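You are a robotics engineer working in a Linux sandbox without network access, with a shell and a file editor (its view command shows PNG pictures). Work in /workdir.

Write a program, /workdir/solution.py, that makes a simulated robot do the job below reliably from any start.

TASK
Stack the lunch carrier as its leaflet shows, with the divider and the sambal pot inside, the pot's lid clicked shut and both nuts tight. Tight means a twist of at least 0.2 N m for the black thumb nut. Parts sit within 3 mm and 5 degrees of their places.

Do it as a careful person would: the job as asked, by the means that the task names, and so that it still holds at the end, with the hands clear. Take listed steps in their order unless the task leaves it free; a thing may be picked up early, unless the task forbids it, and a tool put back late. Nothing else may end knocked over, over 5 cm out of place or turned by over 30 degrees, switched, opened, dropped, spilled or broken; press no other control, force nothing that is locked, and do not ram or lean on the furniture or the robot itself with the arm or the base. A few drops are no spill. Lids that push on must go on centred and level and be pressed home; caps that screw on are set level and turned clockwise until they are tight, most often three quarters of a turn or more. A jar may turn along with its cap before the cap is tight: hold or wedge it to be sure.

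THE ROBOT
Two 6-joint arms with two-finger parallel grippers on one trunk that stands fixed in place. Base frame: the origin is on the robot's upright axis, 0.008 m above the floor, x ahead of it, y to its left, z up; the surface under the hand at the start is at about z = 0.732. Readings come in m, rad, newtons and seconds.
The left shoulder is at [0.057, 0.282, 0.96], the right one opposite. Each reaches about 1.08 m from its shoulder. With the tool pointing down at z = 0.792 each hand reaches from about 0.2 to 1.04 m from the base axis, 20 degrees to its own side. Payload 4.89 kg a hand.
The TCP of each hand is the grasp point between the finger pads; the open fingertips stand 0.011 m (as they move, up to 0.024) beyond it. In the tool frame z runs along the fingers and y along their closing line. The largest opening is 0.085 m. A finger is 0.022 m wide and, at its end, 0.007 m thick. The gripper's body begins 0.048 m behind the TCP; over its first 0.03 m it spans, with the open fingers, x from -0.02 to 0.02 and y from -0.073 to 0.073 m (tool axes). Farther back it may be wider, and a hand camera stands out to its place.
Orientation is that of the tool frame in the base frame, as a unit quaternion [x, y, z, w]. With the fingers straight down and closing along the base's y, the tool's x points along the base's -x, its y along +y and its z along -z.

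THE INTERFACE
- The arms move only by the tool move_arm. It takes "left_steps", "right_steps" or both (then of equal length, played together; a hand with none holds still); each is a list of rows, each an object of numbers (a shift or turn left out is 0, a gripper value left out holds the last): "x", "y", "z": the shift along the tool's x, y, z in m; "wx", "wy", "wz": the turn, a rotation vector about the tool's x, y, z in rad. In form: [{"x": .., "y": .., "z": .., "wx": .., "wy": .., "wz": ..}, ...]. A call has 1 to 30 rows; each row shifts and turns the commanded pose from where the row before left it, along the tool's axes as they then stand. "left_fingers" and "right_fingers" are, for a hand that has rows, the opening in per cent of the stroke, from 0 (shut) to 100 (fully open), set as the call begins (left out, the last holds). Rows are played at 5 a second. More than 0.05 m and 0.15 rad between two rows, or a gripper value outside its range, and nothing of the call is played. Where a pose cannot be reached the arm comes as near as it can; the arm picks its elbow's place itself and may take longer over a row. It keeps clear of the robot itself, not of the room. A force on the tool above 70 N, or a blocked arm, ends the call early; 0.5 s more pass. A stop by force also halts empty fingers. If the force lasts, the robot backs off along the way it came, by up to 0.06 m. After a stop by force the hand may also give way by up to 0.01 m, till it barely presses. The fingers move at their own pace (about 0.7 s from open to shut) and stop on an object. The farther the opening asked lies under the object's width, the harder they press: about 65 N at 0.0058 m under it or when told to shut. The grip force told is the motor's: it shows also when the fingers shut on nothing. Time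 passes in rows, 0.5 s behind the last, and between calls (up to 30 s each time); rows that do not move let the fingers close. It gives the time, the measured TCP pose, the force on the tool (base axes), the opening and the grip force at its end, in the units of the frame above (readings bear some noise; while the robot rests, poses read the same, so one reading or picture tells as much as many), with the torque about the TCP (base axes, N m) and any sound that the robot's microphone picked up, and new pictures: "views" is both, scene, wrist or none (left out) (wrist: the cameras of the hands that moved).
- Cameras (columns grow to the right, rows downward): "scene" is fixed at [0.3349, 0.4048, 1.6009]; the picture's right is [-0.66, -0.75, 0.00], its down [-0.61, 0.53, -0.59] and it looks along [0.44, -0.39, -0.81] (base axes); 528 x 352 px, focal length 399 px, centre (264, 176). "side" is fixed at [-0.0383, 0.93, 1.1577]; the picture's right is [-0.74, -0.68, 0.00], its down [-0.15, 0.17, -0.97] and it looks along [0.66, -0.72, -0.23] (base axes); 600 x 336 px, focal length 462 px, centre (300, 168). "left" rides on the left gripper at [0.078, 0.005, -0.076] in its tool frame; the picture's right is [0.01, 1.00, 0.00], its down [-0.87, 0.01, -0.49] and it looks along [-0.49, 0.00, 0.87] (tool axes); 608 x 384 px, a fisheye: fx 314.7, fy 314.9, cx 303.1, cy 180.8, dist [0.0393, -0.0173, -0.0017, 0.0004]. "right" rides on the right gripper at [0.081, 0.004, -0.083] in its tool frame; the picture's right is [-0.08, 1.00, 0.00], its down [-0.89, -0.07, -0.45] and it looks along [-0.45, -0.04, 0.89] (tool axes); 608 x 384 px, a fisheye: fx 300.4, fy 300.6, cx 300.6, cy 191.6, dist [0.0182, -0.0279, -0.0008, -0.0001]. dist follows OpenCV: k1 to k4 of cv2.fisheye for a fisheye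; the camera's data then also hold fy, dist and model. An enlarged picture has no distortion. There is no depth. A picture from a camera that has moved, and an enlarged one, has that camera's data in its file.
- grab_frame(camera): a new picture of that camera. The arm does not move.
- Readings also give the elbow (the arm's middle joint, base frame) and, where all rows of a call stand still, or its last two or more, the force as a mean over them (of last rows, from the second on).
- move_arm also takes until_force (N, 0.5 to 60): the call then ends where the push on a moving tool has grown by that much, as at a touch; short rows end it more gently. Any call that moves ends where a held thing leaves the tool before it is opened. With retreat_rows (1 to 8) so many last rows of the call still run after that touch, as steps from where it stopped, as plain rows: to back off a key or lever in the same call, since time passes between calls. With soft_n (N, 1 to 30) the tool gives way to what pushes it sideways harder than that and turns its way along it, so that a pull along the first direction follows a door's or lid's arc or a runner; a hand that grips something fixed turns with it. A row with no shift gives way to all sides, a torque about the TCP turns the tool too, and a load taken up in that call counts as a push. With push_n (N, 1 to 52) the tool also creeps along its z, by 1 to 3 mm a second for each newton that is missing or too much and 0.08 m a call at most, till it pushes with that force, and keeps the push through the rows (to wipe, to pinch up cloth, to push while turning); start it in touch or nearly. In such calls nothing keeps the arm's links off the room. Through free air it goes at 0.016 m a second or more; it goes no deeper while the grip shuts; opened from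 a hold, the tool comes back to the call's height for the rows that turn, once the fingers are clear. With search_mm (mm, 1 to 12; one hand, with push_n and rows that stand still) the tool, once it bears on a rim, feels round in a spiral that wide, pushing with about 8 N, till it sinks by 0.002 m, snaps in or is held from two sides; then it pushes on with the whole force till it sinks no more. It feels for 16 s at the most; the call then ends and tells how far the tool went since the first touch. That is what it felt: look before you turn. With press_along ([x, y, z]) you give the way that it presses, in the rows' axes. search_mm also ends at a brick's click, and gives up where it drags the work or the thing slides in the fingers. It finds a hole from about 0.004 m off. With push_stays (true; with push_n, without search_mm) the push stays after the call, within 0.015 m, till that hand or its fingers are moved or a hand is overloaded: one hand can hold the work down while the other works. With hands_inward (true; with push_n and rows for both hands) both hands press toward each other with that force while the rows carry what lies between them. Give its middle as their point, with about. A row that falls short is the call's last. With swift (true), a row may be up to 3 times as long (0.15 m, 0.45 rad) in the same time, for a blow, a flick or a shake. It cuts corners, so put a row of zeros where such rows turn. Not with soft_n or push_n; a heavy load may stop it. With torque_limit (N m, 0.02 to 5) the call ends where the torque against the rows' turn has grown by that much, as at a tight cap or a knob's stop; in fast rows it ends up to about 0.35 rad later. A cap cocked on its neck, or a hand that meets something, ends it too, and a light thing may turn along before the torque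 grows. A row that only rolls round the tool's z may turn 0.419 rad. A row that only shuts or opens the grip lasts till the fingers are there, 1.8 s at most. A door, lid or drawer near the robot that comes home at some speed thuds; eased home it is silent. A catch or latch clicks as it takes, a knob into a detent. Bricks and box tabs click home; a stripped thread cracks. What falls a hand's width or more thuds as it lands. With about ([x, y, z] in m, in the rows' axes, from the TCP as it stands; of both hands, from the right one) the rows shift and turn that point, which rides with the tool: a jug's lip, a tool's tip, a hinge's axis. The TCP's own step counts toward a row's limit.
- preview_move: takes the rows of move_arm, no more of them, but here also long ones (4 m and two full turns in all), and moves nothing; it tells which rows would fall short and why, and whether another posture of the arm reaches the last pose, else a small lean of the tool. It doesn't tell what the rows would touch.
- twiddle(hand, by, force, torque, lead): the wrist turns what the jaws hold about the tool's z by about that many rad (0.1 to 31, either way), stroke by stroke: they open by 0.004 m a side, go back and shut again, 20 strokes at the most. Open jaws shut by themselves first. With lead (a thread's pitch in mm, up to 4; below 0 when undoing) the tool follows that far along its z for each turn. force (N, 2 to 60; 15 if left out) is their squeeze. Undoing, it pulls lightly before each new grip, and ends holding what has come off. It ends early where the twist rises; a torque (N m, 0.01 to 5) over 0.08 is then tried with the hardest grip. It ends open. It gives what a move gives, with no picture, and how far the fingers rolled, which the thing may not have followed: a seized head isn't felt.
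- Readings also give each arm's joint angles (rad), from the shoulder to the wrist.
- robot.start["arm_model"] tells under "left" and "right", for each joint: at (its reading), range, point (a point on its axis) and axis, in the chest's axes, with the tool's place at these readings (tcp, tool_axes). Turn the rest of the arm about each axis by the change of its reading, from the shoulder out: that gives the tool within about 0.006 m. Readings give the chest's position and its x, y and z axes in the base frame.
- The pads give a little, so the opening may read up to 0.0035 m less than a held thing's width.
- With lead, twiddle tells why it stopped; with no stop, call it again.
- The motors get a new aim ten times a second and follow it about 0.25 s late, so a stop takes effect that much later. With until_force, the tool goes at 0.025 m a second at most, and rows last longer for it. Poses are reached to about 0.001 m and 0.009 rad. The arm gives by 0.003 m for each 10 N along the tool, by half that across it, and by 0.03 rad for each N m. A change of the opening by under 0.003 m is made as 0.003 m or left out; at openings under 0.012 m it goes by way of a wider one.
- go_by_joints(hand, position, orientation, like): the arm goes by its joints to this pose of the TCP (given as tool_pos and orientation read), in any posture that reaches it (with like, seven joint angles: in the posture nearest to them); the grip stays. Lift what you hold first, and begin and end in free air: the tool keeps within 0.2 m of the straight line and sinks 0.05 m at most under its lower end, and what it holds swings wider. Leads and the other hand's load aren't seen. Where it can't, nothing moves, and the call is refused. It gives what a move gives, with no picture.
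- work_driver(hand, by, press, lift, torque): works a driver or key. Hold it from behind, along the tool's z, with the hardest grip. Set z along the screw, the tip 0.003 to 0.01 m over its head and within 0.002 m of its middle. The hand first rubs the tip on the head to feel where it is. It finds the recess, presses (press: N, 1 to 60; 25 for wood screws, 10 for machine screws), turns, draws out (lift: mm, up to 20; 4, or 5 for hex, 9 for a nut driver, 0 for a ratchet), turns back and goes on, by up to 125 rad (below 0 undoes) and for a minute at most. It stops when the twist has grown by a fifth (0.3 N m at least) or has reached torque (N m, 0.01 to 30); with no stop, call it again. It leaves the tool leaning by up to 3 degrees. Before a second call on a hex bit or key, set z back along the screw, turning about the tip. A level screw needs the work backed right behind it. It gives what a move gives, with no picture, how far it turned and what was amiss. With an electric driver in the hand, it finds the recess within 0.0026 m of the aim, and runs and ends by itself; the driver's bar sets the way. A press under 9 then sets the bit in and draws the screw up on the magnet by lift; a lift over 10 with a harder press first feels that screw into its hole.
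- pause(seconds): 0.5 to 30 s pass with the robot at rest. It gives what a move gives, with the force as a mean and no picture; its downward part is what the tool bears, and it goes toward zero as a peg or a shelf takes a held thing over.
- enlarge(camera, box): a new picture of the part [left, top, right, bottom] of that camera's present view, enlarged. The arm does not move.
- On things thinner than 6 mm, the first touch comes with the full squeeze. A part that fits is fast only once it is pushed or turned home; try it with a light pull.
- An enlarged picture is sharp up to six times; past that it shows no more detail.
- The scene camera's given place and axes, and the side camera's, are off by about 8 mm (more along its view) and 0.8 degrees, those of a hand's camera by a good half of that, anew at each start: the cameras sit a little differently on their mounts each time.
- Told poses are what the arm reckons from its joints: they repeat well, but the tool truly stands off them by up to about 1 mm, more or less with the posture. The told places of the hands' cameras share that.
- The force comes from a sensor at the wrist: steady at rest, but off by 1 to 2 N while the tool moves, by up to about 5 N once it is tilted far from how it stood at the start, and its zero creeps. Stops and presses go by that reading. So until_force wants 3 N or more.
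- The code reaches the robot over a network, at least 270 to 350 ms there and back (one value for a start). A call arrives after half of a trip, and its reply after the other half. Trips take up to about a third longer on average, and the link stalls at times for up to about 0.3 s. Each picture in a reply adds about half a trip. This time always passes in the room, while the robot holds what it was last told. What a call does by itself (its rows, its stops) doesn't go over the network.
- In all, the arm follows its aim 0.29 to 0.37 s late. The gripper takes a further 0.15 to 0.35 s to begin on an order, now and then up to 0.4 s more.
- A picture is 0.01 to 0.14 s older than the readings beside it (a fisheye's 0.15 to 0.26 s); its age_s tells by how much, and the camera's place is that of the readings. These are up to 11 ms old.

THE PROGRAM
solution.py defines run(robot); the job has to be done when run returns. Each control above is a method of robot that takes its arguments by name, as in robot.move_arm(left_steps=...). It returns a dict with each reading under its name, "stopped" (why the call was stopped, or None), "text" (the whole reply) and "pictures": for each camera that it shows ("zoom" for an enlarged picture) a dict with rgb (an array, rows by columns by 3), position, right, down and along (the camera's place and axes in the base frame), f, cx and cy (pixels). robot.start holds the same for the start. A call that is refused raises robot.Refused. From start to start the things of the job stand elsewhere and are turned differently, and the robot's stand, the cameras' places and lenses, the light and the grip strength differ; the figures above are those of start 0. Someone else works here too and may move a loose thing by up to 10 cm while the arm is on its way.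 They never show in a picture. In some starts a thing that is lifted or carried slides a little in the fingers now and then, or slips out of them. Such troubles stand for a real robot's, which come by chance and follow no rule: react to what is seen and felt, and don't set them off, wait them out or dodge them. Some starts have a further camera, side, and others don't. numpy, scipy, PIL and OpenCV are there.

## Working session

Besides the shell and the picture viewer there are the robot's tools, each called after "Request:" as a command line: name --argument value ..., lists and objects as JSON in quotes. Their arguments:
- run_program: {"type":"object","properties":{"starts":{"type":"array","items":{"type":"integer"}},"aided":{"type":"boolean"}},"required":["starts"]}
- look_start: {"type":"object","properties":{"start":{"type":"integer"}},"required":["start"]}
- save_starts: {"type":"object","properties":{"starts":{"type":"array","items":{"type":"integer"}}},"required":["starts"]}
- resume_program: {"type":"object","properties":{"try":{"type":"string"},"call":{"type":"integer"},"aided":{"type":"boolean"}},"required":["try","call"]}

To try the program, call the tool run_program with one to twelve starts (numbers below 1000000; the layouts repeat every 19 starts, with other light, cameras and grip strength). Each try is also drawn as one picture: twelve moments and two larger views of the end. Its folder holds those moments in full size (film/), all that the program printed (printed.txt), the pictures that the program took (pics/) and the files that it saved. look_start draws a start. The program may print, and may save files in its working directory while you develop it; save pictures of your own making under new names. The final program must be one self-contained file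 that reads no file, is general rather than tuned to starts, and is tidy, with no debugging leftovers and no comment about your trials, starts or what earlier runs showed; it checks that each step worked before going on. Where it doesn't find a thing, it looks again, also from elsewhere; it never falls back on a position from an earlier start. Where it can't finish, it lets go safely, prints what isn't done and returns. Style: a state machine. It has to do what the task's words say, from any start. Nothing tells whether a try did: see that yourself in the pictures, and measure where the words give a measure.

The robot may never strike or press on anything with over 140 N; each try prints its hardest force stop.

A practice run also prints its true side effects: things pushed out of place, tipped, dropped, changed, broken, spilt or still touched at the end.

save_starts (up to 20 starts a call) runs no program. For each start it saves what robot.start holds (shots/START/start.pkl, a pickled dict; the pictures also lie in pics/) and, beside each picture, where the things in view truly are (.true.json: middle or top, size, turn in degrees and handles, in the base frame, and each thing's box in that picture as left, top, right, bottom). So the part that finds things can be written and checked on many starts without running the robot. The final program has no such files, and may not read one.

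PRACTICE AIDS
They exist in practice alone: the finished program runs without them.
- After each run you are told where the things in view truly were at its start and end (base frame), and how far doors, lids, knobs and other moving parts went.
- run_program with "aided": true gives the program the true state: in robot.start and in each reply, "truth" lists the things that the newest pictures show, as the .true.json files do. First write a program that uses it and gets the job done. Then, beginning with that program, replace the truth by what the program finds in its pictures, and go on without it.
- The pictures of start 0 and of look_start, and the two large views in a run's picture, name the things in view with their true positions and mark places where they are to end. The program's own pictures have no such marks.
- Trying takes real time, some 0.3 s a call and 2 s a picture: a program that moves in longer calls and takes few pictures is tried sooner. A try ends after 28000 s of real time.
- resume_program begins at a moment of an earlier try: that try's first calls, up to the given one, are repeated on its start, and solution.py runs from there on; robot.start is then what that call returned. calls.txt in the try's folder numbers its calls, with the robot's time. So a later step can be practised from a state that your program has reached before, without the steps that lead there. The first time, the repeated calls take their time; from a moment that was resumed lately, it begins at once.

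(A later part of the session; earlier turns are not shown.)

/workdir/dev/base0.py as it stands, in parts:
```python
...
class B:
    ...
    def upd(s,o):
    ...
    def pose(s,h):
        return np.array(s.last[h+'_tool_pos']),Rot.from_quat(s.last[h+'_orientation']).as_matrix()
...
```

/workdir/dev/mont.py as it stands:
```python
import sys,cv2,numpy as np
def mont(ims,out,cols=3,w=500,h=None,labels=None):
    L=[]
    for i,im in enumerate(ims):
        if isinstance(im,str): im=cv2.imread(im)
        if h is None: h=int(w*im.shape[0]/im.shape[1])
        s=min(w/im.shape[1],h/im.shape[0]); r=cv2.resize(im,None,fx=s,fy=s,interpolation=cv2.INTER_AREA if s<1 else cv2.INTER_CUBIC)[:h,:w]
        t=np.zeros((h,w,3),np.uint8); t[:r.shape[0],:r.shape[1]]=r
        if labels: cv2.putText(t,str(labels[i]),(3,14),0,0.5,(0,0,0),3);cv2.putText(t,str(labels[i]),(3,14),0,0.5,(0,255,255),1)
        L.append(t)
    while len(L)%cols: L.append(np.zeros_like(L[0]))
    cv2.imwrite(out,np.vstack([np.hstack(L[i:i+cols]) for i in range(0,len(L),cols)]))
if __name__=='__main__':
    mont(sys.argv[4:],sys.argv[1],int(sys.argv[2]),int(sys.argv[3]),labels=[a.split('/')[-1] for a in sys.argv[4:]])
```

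View /tmp/m1.png

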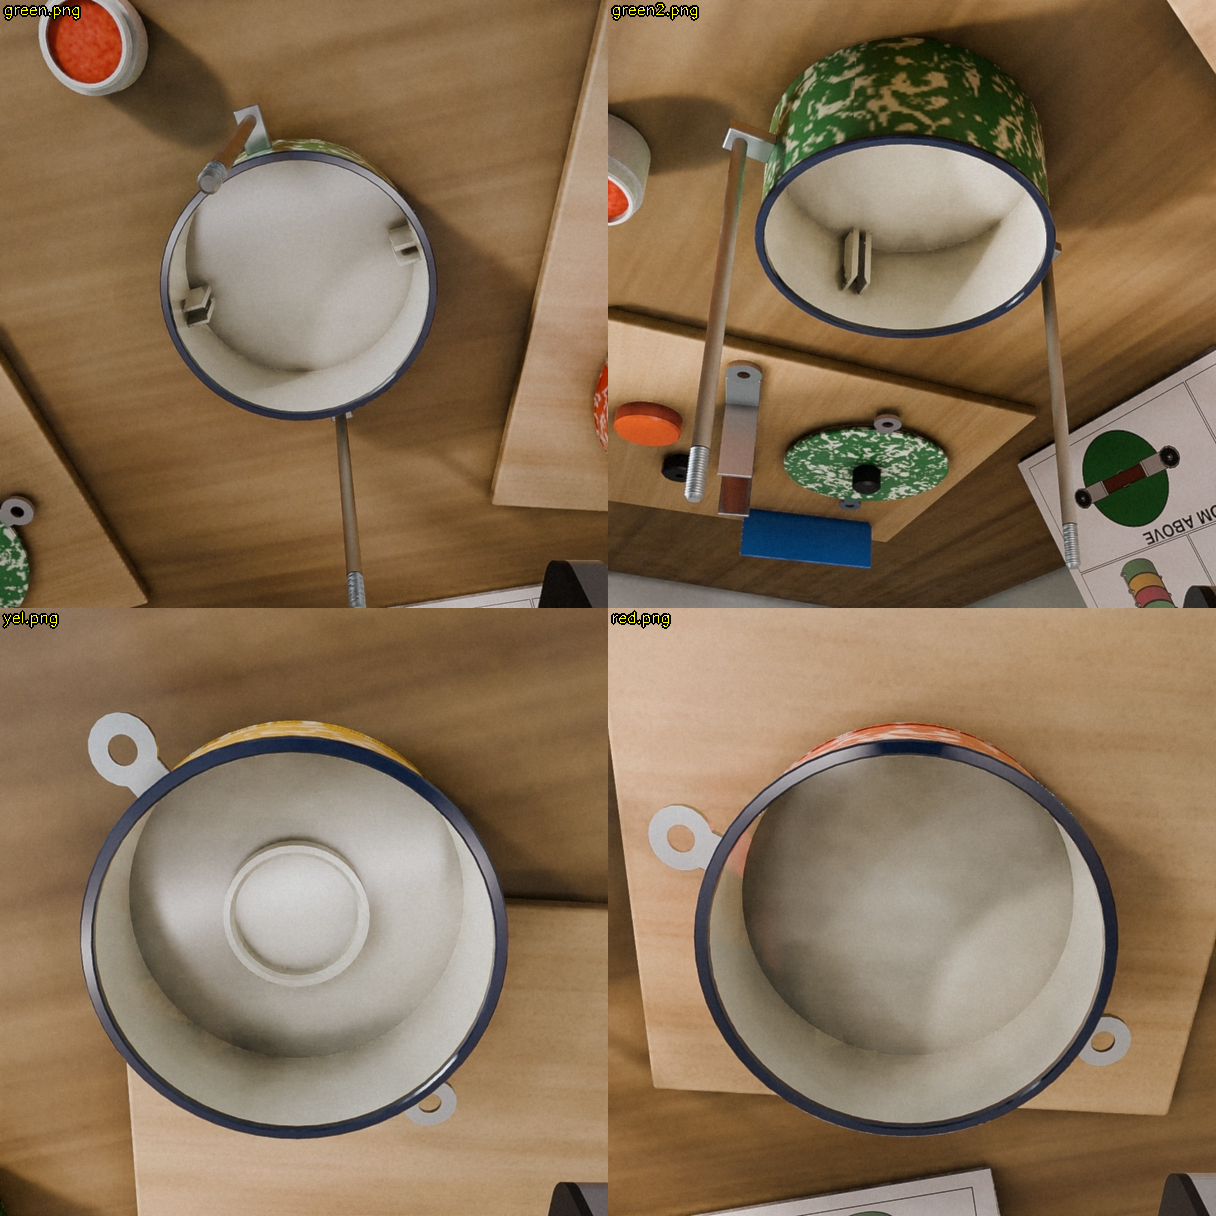

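View /tmp/m2.png

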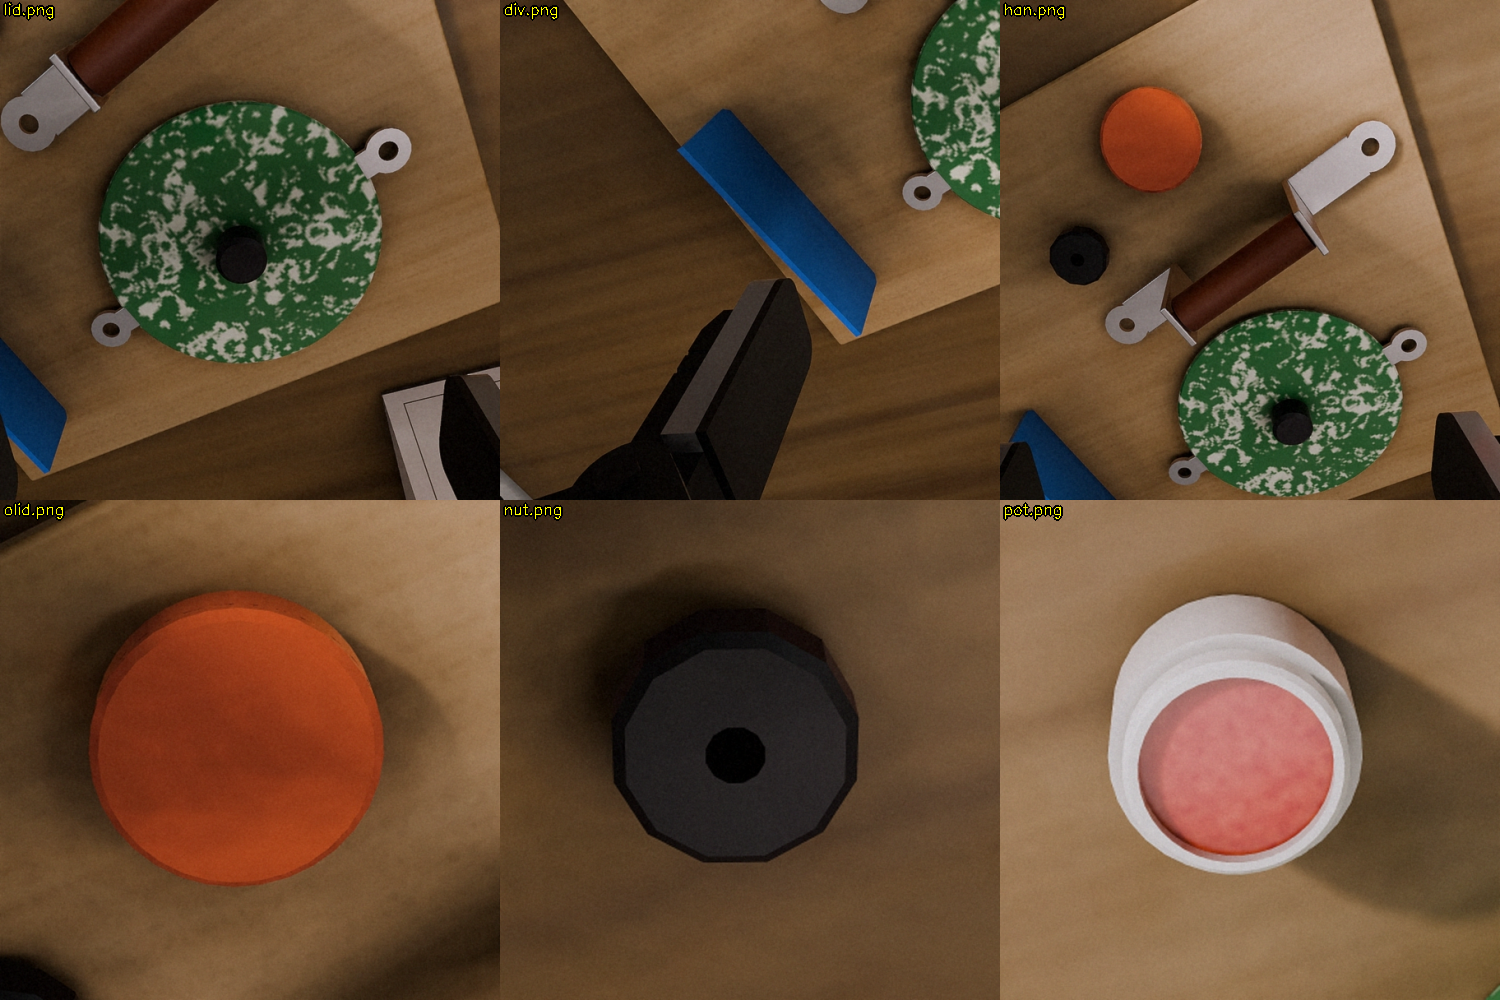

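```bash
cd /workdir; cat > /tmp/a.py <<'E'
import sys; sys.path.insert(0,'dev')
from mont import *
import pickle
D=[pickle.load(open(f'shots/{s}/start.pkl','rb')) for s in range(20)]
mont([d['pictures']['right']['rgb'][...,::-1] for d in D],'/tmp/m1.png',4,456,labels=list(range(20)))
mont([d['pictures']['side']['rgb'][60:320,80:480,::-1] for d in D],'/tmp/m2.png',4,440,labels=list(range(20)))
from scipy.spatial.transform import Rotation as Rot
np.set_printoptions(precision=3,suppress=True,linewidth=200)
for d in D[:10]:
  for h in ('left','right'):
    R=Rot.from_quat(d[h+'_orientation']).as_matrix(); c=d['pictures'][h]
    print(d[h+'_tool_pos'],R.T@(c['position']-d[h+'_tool_pos']),R.T@c['along'],R.T@c['right'],c['f'],c['rgb'].shape,c.get('model'))
E
python3 /tmp/a.py
```

```text
[0.7004, 0.2708, 1.0031] [ 0.078  0.005 -0.075] [-0.489  0.001  0.872] [0.009 1.    0.004] 314.7 (384, 608, 3) fisheye
[0.6661, -0.1961, 0.9863] [ 0.081  0.003 -0.083] [-0.446 -0.036  0.894] [-0.082  0.997 -0.   ] 300.4 (384, 608, 3) fisheye
[0.4953, 0.2627, 1.0722] [ 0.076 -0.005 -0.077] [-0.41  -0.062  0.91 ] [-0.026  0.998  0.057] 307.1 (384, 608, 3) fisheye
[0.5448, -0.1312, 1.1035] [ 0.083  0.005 -0.082] [-0.369 -0.034  0.929] [0.024 0.999 0.046] 286.2 (384, 608, 3) fisheye
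[0.5837, 0.2437, 1.1068] [ 0.082 -0.003 -0.076] [-0.46   0.02   0.888] [-0.014  0.999 -0.03 ] 300.9 (384, 608, 3) fisheye
[0.5808, -0.2099, 1.0144] [ 0.076 -0.006 -0.077] [-0.473 -0.045  0.88 ] [0.053 0.995 0.08 ] 319.2 (384, 608, 3) fisheye
[0.6207, 0.2703, 1.0187] [ 0.085  0.002 -0.081] [-0.468  0.034  0.883] [-0.047  0.997 -0.063] 318.6 (384, 608, 3) fisheye
[0.6122, -0.2664, 1.0138] [ 0.077 -0.005 -0.079] [-0.414  0.028  0.91 ] [ 0.042  0.999 -0.012] 303.5 (384, 608, 3) fisheye
[0.6138, 0.2167, 0.9913] [ 0.083 -0.003 -0.081] [-0.491 -0.013  0.871] [-0.097  0.994 -0.04 ] 301.1 (384, 608, 3) fisheye
[0.6162, -0.2487, 1.0504] [ 0.081 -0.006 -0.077] [-0.471  0.068  0.879] [ 0.056  0.997 -0.047] 295.1 (384, 608, 3) fisheye
[0.5286, 0.1873, 1.0552] [ 0.076  0.003 -0.078] [-0.397 -0.051  0.916] [-0.094  0.996  0.015] 299.7 (384, 608, 3) fisheye
[0.5711, -0.2659, 1.0006] [ 0.074 -0.    -0.077] [-0.439 -0.026  0.898] [-0.007  1.     0.025] 289.8 (384, 608, 3) fisheye
[0.6154, 0.153, 1.0941] [ 0.08   0.003 -0.082] [-0.425 -0.044  0.904] [-0.093  0.996  0.005] 270.8 (384, 608, 3) fisheye
[0.5717, -0.3456, 1.1015] [ 0.078  0.006 -0.079] [-0.427  0.054  0.902] [-0.012  0.998 -0.066] 282.0 (384, 608, 3) fisheye
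[0.5971, 0.2227, 0.9913] [ 0.078  0.003 -0.076] [-0.494  0.017  0.869] [-0.031  0.999 -0.037] 302.8 (384, 608, 3) fisheye
[0.5169, -0.2172, 1.0591] [ 0.08   0.006 -0.077] [-0.495  0.034  0.868] [-0.028  0.998 -0.055] 294.4 (384, 608, 3) fisheye
[0.5057, 0.2428, 1.0794] [ 0.085 -0.003 -0.082] [-0.46   0.028  0.887] [-0.049  0.997 -0.057] 289.6 (384, 608, 3) fisheye
[0.6958, -0.3024, 1.0454] [ 0.084  0.002 -0.08 ] [-0.397  0.021  0.918] [-0.083  0.995 -0.058] 305.8 (384, 608, 3) fisheye
[0.5552, 0.2752, 1.0996] [ 0.079  0.    -0.081] [-0.423  0.028  0.906] [-0.07   0.996 -0.063] 308.0 (384, 608, 3) fisheye
[0.5919, -0.24, 1.0595] [ 0.076 -0.005 -0.077] [-0.358  0.027  0.933] [ 0.073  0.997 -0.   ] 292.0 (384, 608, 3) fisheye
```

View /tmp/m1.png

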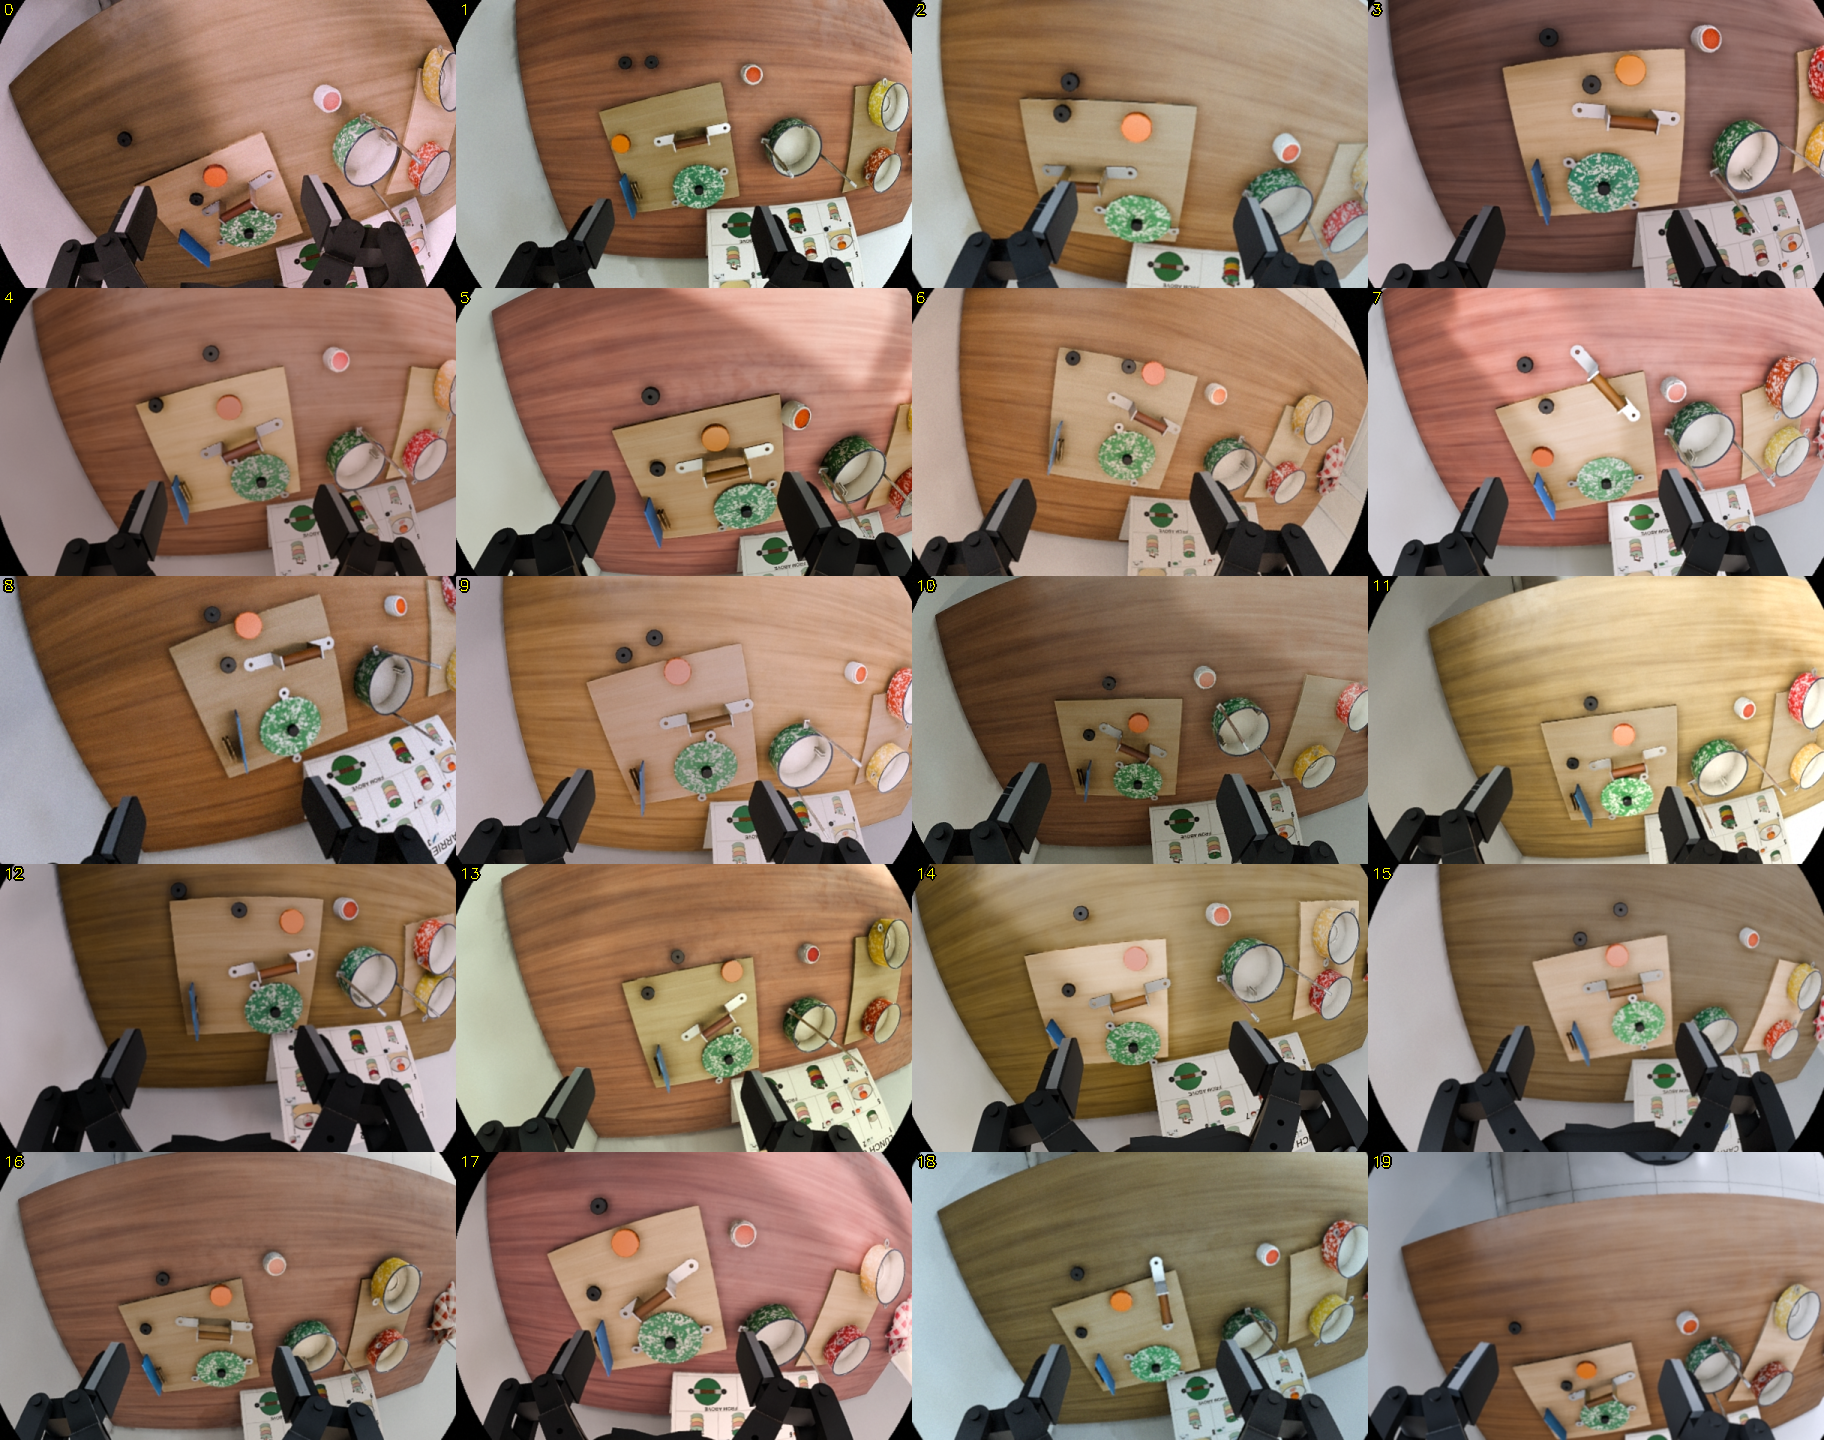

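View /tmp/m2.png

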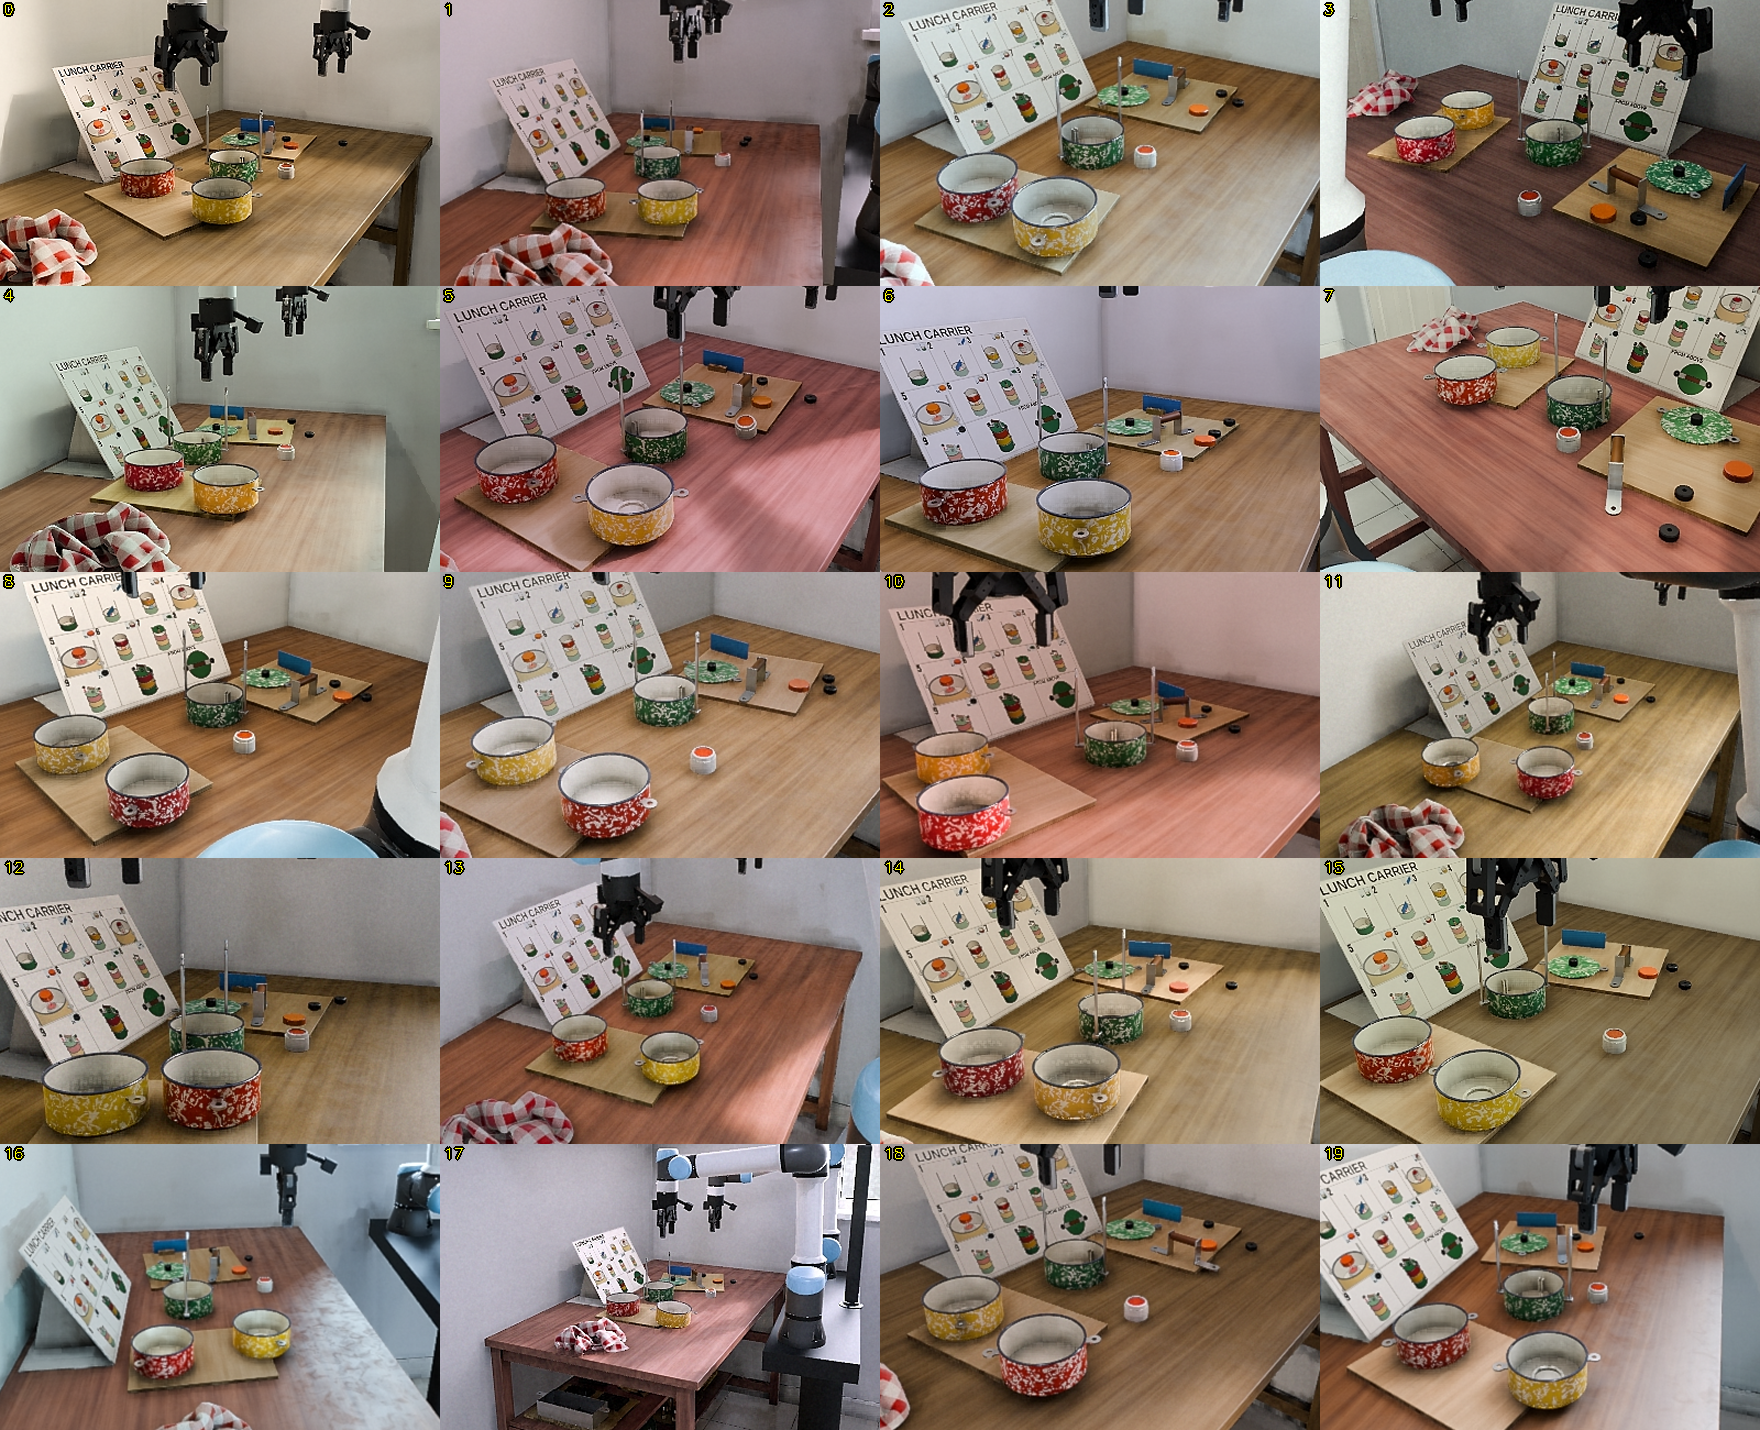

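```bash
cd /workdir; cat dev/base0.py > solution.py; cat >> solution.py <<'E'
def run(robot):
    import time
    np.set_printoptions(precision=2,suppress=True,linewidth=200)
    b=B(robot); h='right'
    p,R=b.pose(h)
    def step(n,extra={},**r):
        nonlocal p,R
        t0=time.time()
        o=b.upd(robot.move_arm(right_steps=[r]*n,**extra))
        for i in range(n):
            p=p+R@np.array([r.get(k,0) for k in 'xyz']); R=R@Rot.from_rotvec([r.get('w'+k,0) for k in 'xyz']).as_matrix()
        q,Q=b.pose(h)
        print(n,r,'err mm',(q-p)*1e3,'mrad',Rot.from_matrix(Q@R.T).as_rotvec()*1e3,o['time'],round(time.time()-t0,2))
    step(1);step(1);step(3,x=.03);step(1);step(1);step(3,x=-.03);step(1);step(3,y=-.03);step(1)
    for i in range(4): step(1,y=.0003)
    for i in range(4): step(1,y=-.0003)
    for i in range(3): step(1,x=.001)
    step(3,wz=.3);step(1)
    for i in range(4): step(1,wz=.003)
    for i in range(4): step(1,wz=-.003)
    step(3,wz=-.3);step(3,wy=.1);step(3,wy=-.1);step(3,z=.02);step(3,z=-.02);step(3,dict(until_force=5),z=.02);step(1)
    print(robot.preview_move(right_steps=[dict(x=-0.45,z=.15)])['text'])
    for box in ([0,0,100,100],[400,100,600,200],[104,0,504,384],[0,0,608,384],[250,100,350,300]):
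        t0=time.time();z=robot.enlarge(camera=h,box=box)['pictures']['zoom']; print(box,z['f'],z['cx'],z['cy'],z['rgb'].shape,time.time()-t0)
    t0=time.time();o=robot.grab_frame(camera=h);print(time.time()-t0,o['text'],list(o))
E
```

```text
(no output)
```

Request:
run_program --starts '[0]'

```text
start 0: the program ran to its end; ended at 54 s after 44 calls; force stops 0; side effects: none; picture: runs/003_start0/film.png
truly, at the start (base frame, m): green tin middle [0.782, 0.053, 0.82], turned -163.0 degrees; blue divider middle [0.999, -0.291, 0.762], turned 117.0 degrees; yellow tin middle [0.63, 0.248, 0.77], turned -141.0 degrees; sambal pot middle [0.684, -0.034, 0.747], turned -163.0 degrees; red tin middle [0.842, 0.27, 0.77], turned -117.0 degrees; green lid middle [0.959, -0.171, 0.754], turned -59.0 degrees; carrying handle middle [0.862, -0.191, 0.768], turned 123.0 degrees; orange lid middle [0.812, -0.226, 0.747], turned 141.0 degrees; black thumb nut middle [0.86, -0.267, 0.749], turned -28.0 degrees; black thumb nut middle [0.73, -0.378, 0.739], turned 11.0 degrees; tin board middle [0.777, 0.281, 0.737], turned -93.0 degrees; lid board middle [0.916, -0.217, 0.743], turned -69.0 degrees; checked tea towel middle [0.735, 0.608, 0.754], its own corners [[0.698, 0.675, 0.733], [0.813, 0.686, 0.733], [0.746, 0.548, 0.733], [0.605, 0.562, 0.733]], 21% lying open
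truly, at the end (base frame, m): green tin middle [0.782, 0.053, 0.82], turned -163.0 degrees; blue divider middle [0.999, -0.291, 0.762], turned 117.0 degrees; yellow tin middle [0.63, 0.248, 0.77], turned -141.0 degrees; sambal pot middle [0.684, -0.034, 0.747], turned -163.0 degrees; red tin middle [0.842, 0.27, 0.77], turned -117.0 degrees; green lid middle [0.959, -0.171, 0.754], turned -59.0 degrees; carrying handle middle [0.862, -0.191, 0.768], turned 123.0 degrees; orange lid middle [0.812, -0.226, 0.747], turned 141.0 degrees; black thumb nut middle [0.86, -0.267, 0.749], turned -28.0 degrees; black thumb nut middle [0.73, -0.378, 0.739], turned 11.0 degrees; tin board middle [0.777, 0.281, 0.737], turned -93.0 degrees; lid board middle [0.916, -0.217, 0.743], turned -69.0 degrees; checked tea towel middle [0.735, 0.608, 0.754], its own corners [[0.698, 0.675, 0.733], [0.813, 0.686, 0.733], [0.746, 0.548, 0.733], [0.605, 0.562, 0.733]], 21% lying open
0.0003} err mm [-0.68 -0.7  -0.1 ] mrad [ 0.  0. -2.] 14.1 0.85
1 {'y': 0.0003} err mm [-0.08 -0.2   0.1 ] mrad [0. 0. 0.] 15.2 0.82
1 {'y': 0.0003} err mm [-0.18 -0.5   0.1 ] mrad [0. 0. 0.] 16.4 0.83
1 {'y': -0.0003} err mm [-0.18 -0.2   0.1 ] mrad [0. 0. 0.] 17.6 0.83
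1 {'y': -0.0003} err mm [-0.18  0.1   0.1 ] mrad [0. 0. 0.] 18.8 1.06
1 {'y': -0.0003} err mm [-0.18  0.4   0.1 ] mrad [0. 0. 0.] 19.9 0.85
1 {'y': -0.0003} err mm [-0.58  0.1   0.  ] mrad [0. 0. 0.] 21.1 0.81
1 {'x': 0.001} err mm [0.52 0.2  0.  ] mrad [0. 0. 0.] 22.3 0.8
1 {'x': 0.001} err mm [-0.08  0.1   0.1 ] mrad [0. 0. 0.] 23.5 0.86
1 {'x': 0.001} err mm [-0.18 -0.09  0.1 ] mrad [0. 0. 0.] 24.7 1.0
3 {'wz': 0.3} err mm [-0.18  0.01  0.  ] mrad [ 0.    0.   -4.25] 26.2 1.16
1 {} err mm [-0.18  0.01  0.  ] mrad [ 0.    0.   -1.58] 27.4 0.81
1 {'wz': 0.003} err mm [-0.18  0.01  0.  ] mrad [0.   0.   1.42] 28.6 0.93
1 {'wz': 0.003} err mm [-0.18  0.01  0.  ] mrad [ 0.    0.   -2.72] 29.8 1.02
1 {'wz': 0.003} err mm [-0.18  0.01  0.  ] mrad [0.   0.   0.28] 31.0 0.83
1 {'wz': 0.003} err mm [-0.18  0.01  0.  ] mrad [0.   0.   3.28] 32.1 0.84
1 {'wz': -0.003} err mm [-0.18  0.01  0.  ] mrad [0.   0.   0.28] 33.5 1.0
1 {'wz': -0.003} err mm [-0.18  0.01  0.  ] mrad [ 0.    0.   -2.72] 34.7 0.84
1 {'wz': -0.003} err mm [-0.18  0.01  0.  ] mrad [0.   0.   0.55] 36.0 1.12
1 {'wz': -0.003} err mm [-0.18  0.01  0.  ] mrad [0.   0.   0.22] 37.1 0.86
3 {'wz': -0.3} err mm [-0.18  0.01  0.1 ] mrad [0. 0. 2.] 38.8 1.24
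3 {'wy': 0.1} err mm [-0.48  0.01  0.6 ] mrad [ 0.3  -4.89 -0.02] 40.4 1.19
3 {'wy': -0.1} err mm [-0.38 -0.09 -0.3 ] mrad [-2.  4.  0.] 42.0 1.36
3 {'z': 0.02} err mm [-0.08 -0.09 -0.1 ] mrad [-0.  2.  2.] 43.6 1.11
3 {'z': -0.02} err mm [-0.38  0.11  0.5 ] mrad [-0.  2.  0.] 45.2 1.11
3 {'z': 0.02} err mm [-0.08  0.01 -0.1 ] mrad [-0.  2.  2.] 48.6 2.39
1 {} err mm [ 0.02 -0.09  0.1 ] mrad [-0.  2.  0.] 49.8 1.1
right hand would fall short: row 1 (row 1: joint 3 at its end (1 is at the shoulder); short by 0.149 m and 0.0 rad; no clear posture reaches the last pose from here)
[0, 0, 100, 100] 343.3 736.1 736.1 (608, 608, 3) 1.026149034500122
[400, 100, 600, 200] 447.2 -153.6 410.2 (608, 608, 3) 1.1041405200958252
[104, 0, 504, 384] 315.2 295.8 302.9 (608, 608, 3) 1.0994083881378174
[0, 0, 608, 384] 141.7 303.8 303.8 (608, 608, 3) 1.0061943531036377
[250, 100, 350, 300] 872.4 305.6 276.5 (608, 608, 3) 1.027984380722046
1.0872137546539307 taken ['stopped', 'text', 'taken', 'pictures']
```

```bash
cd /workdir; head -40 runs/003*/printed.txt
```

```text
1 {} err mm [ 0.  -0.1  0. ] mrad [ 0.  0. -2.] 1.1 0.82
1 {} err mm [ 0.  -0.1  0. ] mrad [ 0.  0. -2.] 2.2 0.88
3 {'x': 0.03} err mm [-0.2  -0.12 -0.3 ] mrad [ 0. -4. -2.] 3.8 1.14
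1 {} err mm [-0.   -0.12 -0.2 ] mrad [ 0.  0. -2.] 5.0 0.86
1 {} err mm [-0.   -0.12 -0.2 ] mrad [ 0.  0. -2.] 6.2 0.81
3 {'x': -0.03} err mm [-0.3 -0.1  0. ] mrad [-0.  2. -0.] 7.8 1.37
1 {} err mm [-0.2 -0.2  0.1] mrad [0. 0. 0.] 8.9 0.86
3 {'y': -0.03} err mm [-0.78 -0.5  -0.2 ] mrad [ 4.  0. -0.] 10.5 1.12
1 {} err mm [-0.68 -0.   -0.1 ] mrad [0. 0. 0.] 11.7 0.86
1 {'y': 0.0003} err mm [-0.68 -0.4  -0.1 ] mrad [ 0.  0. -2.] 12.9 1.08
1 {'y': 0.0003} err mm [-0.68 -0.7  -0.1 ] mrad [ 0.  0. -2.] 14.1 0.85
1 {'y': 0.0003} err mm [-0.08 -0.2   0.1 ] mrad [0. 0. 0.] 15.2 0.82
1 {'y': 0.0003} err mm [-0.18 -0.5   0.1 ] mrad [0. 0. 0.] 16.4 0.83
1 {'y': -0.0003} err mm [-0.18 -0.2   0.1 ] mrad [0. 0. 0.] 17.6 0.83
1 {'y': -0.0003} err mm [-0.18  0.1   0.1 ] mrad [0. 0. 0.] 18.8 1.06
1 {'y': -0.0003} err mm [-0.18  0.4   0.1 ] mrad [0. 0. 0.] 19.9 0.85
1 {'y': -0.0003} err mm [-0.58  0.1   0.  ] mrad [0. 0. 0.] 21.1 0.81
1 {'x': 0.001} err mm [0.52 0.2  0.  ] mrad [0. 0. 0.] 22.3 0.8
1 {'x': 0.001} err mm [-0.08  0.1   0.1 ] mrad [0. 0. 0.] 23.5 0.86
1 {'x': 0.001} err mm [-0.18 -0.09  0.1 ] mrad [0. 0. 0.] 24.7 1.0
3 {'wz': 0.3} err mm [-0.18  0.01  0.  ] mrad [ 0.    0.   -4.25] 26.2 1.16
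1 {} err mm [-0.18  0.01  0.  ] mrad [ 0.    0.   -1.58] 27.4 0.81
1 {'wz': 0.003} err mm [-0.18  0.01  0.  ] mrad [0.   0.   1.42] 28.6 0.93
1 {'wz': 0.003} err mm [-0.18  0.01  0.  ] mrad [ 0.    0.   -2.72] 29.8 1.02
1 {'wz': 0.003} err mm [-0.18  0.01  0.  ] mrad [0.   0.   0.28] 31.0 0.83
1 {'wz': 0.003} err mm [-0.18  0.01  0.  ] mrad [0.   0.   3.28] 32.1 0.84
1 {'wz': -0.003} err mm [-0.18  0.01  0.  ] mrad [0.   0.   0.28] 33.5 1.0
1 {'wz': -0.003} err mm [-0.18  0.01  0.  ] mrad [ 0.    0.   -2.72] 34.7 0.84
1 {'wz': -0.003} err mm [-0.18  0.01  0.  ] mrad [0.   0.   0.55] 36.0 1.12
1 {'wz': -0.003} err mm [-0.18  0.01  0.  ] mrad [0.   0.   0.22] 37.1 0.86
3 {'wz': -0.3} err mm [-0.18  0.01  0.1 ] mrad [0. 0. 2.] 38.8 1.24
3 {'wy': 0.1} err mm [-0.48  0.01  0.6 ] mrad [ 0.3  -4.89 -0.02] 40.4 1.19
3 {'wy': -0.1} err mm [-0.38 -0.09 -0.3 ] mrad [-2.  4.  0.] 42.0 1.36
3 {'z': 0.02} err mm [-0.08 -0.09 -0.1 ] mrad [-0.  2.  2.] 43.6 1.11
3 {'z': -0.02} err mm [-0.38  0.11  0.5 ] mrad [-0.  2.  0.] 45.2 1.11
3 {'z': 0.02} err mm [-0.08  0.01 -0.1 ] mrad [-0.  2.  2.] 48.6 2.39
1 {} err mm [ 0.02 -0.09  0.1 ] mrad [-0.  2.  0.] 49.8 1.1
right hand would fall short: row 1 (row 1: joint 3 at its end (1 is at the shoulder); short by 0.149 m and 0.0 rad; no clear posture reaches the last pose from here)
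[0, 0, 100, 100] 343.3 736.1 736.1 (608, 608, 3) 1.026149034500122
[400, 100, 600, 200] 447.2 -153.6 410.2 (608, 608, 3) 1.1041405200958252
```

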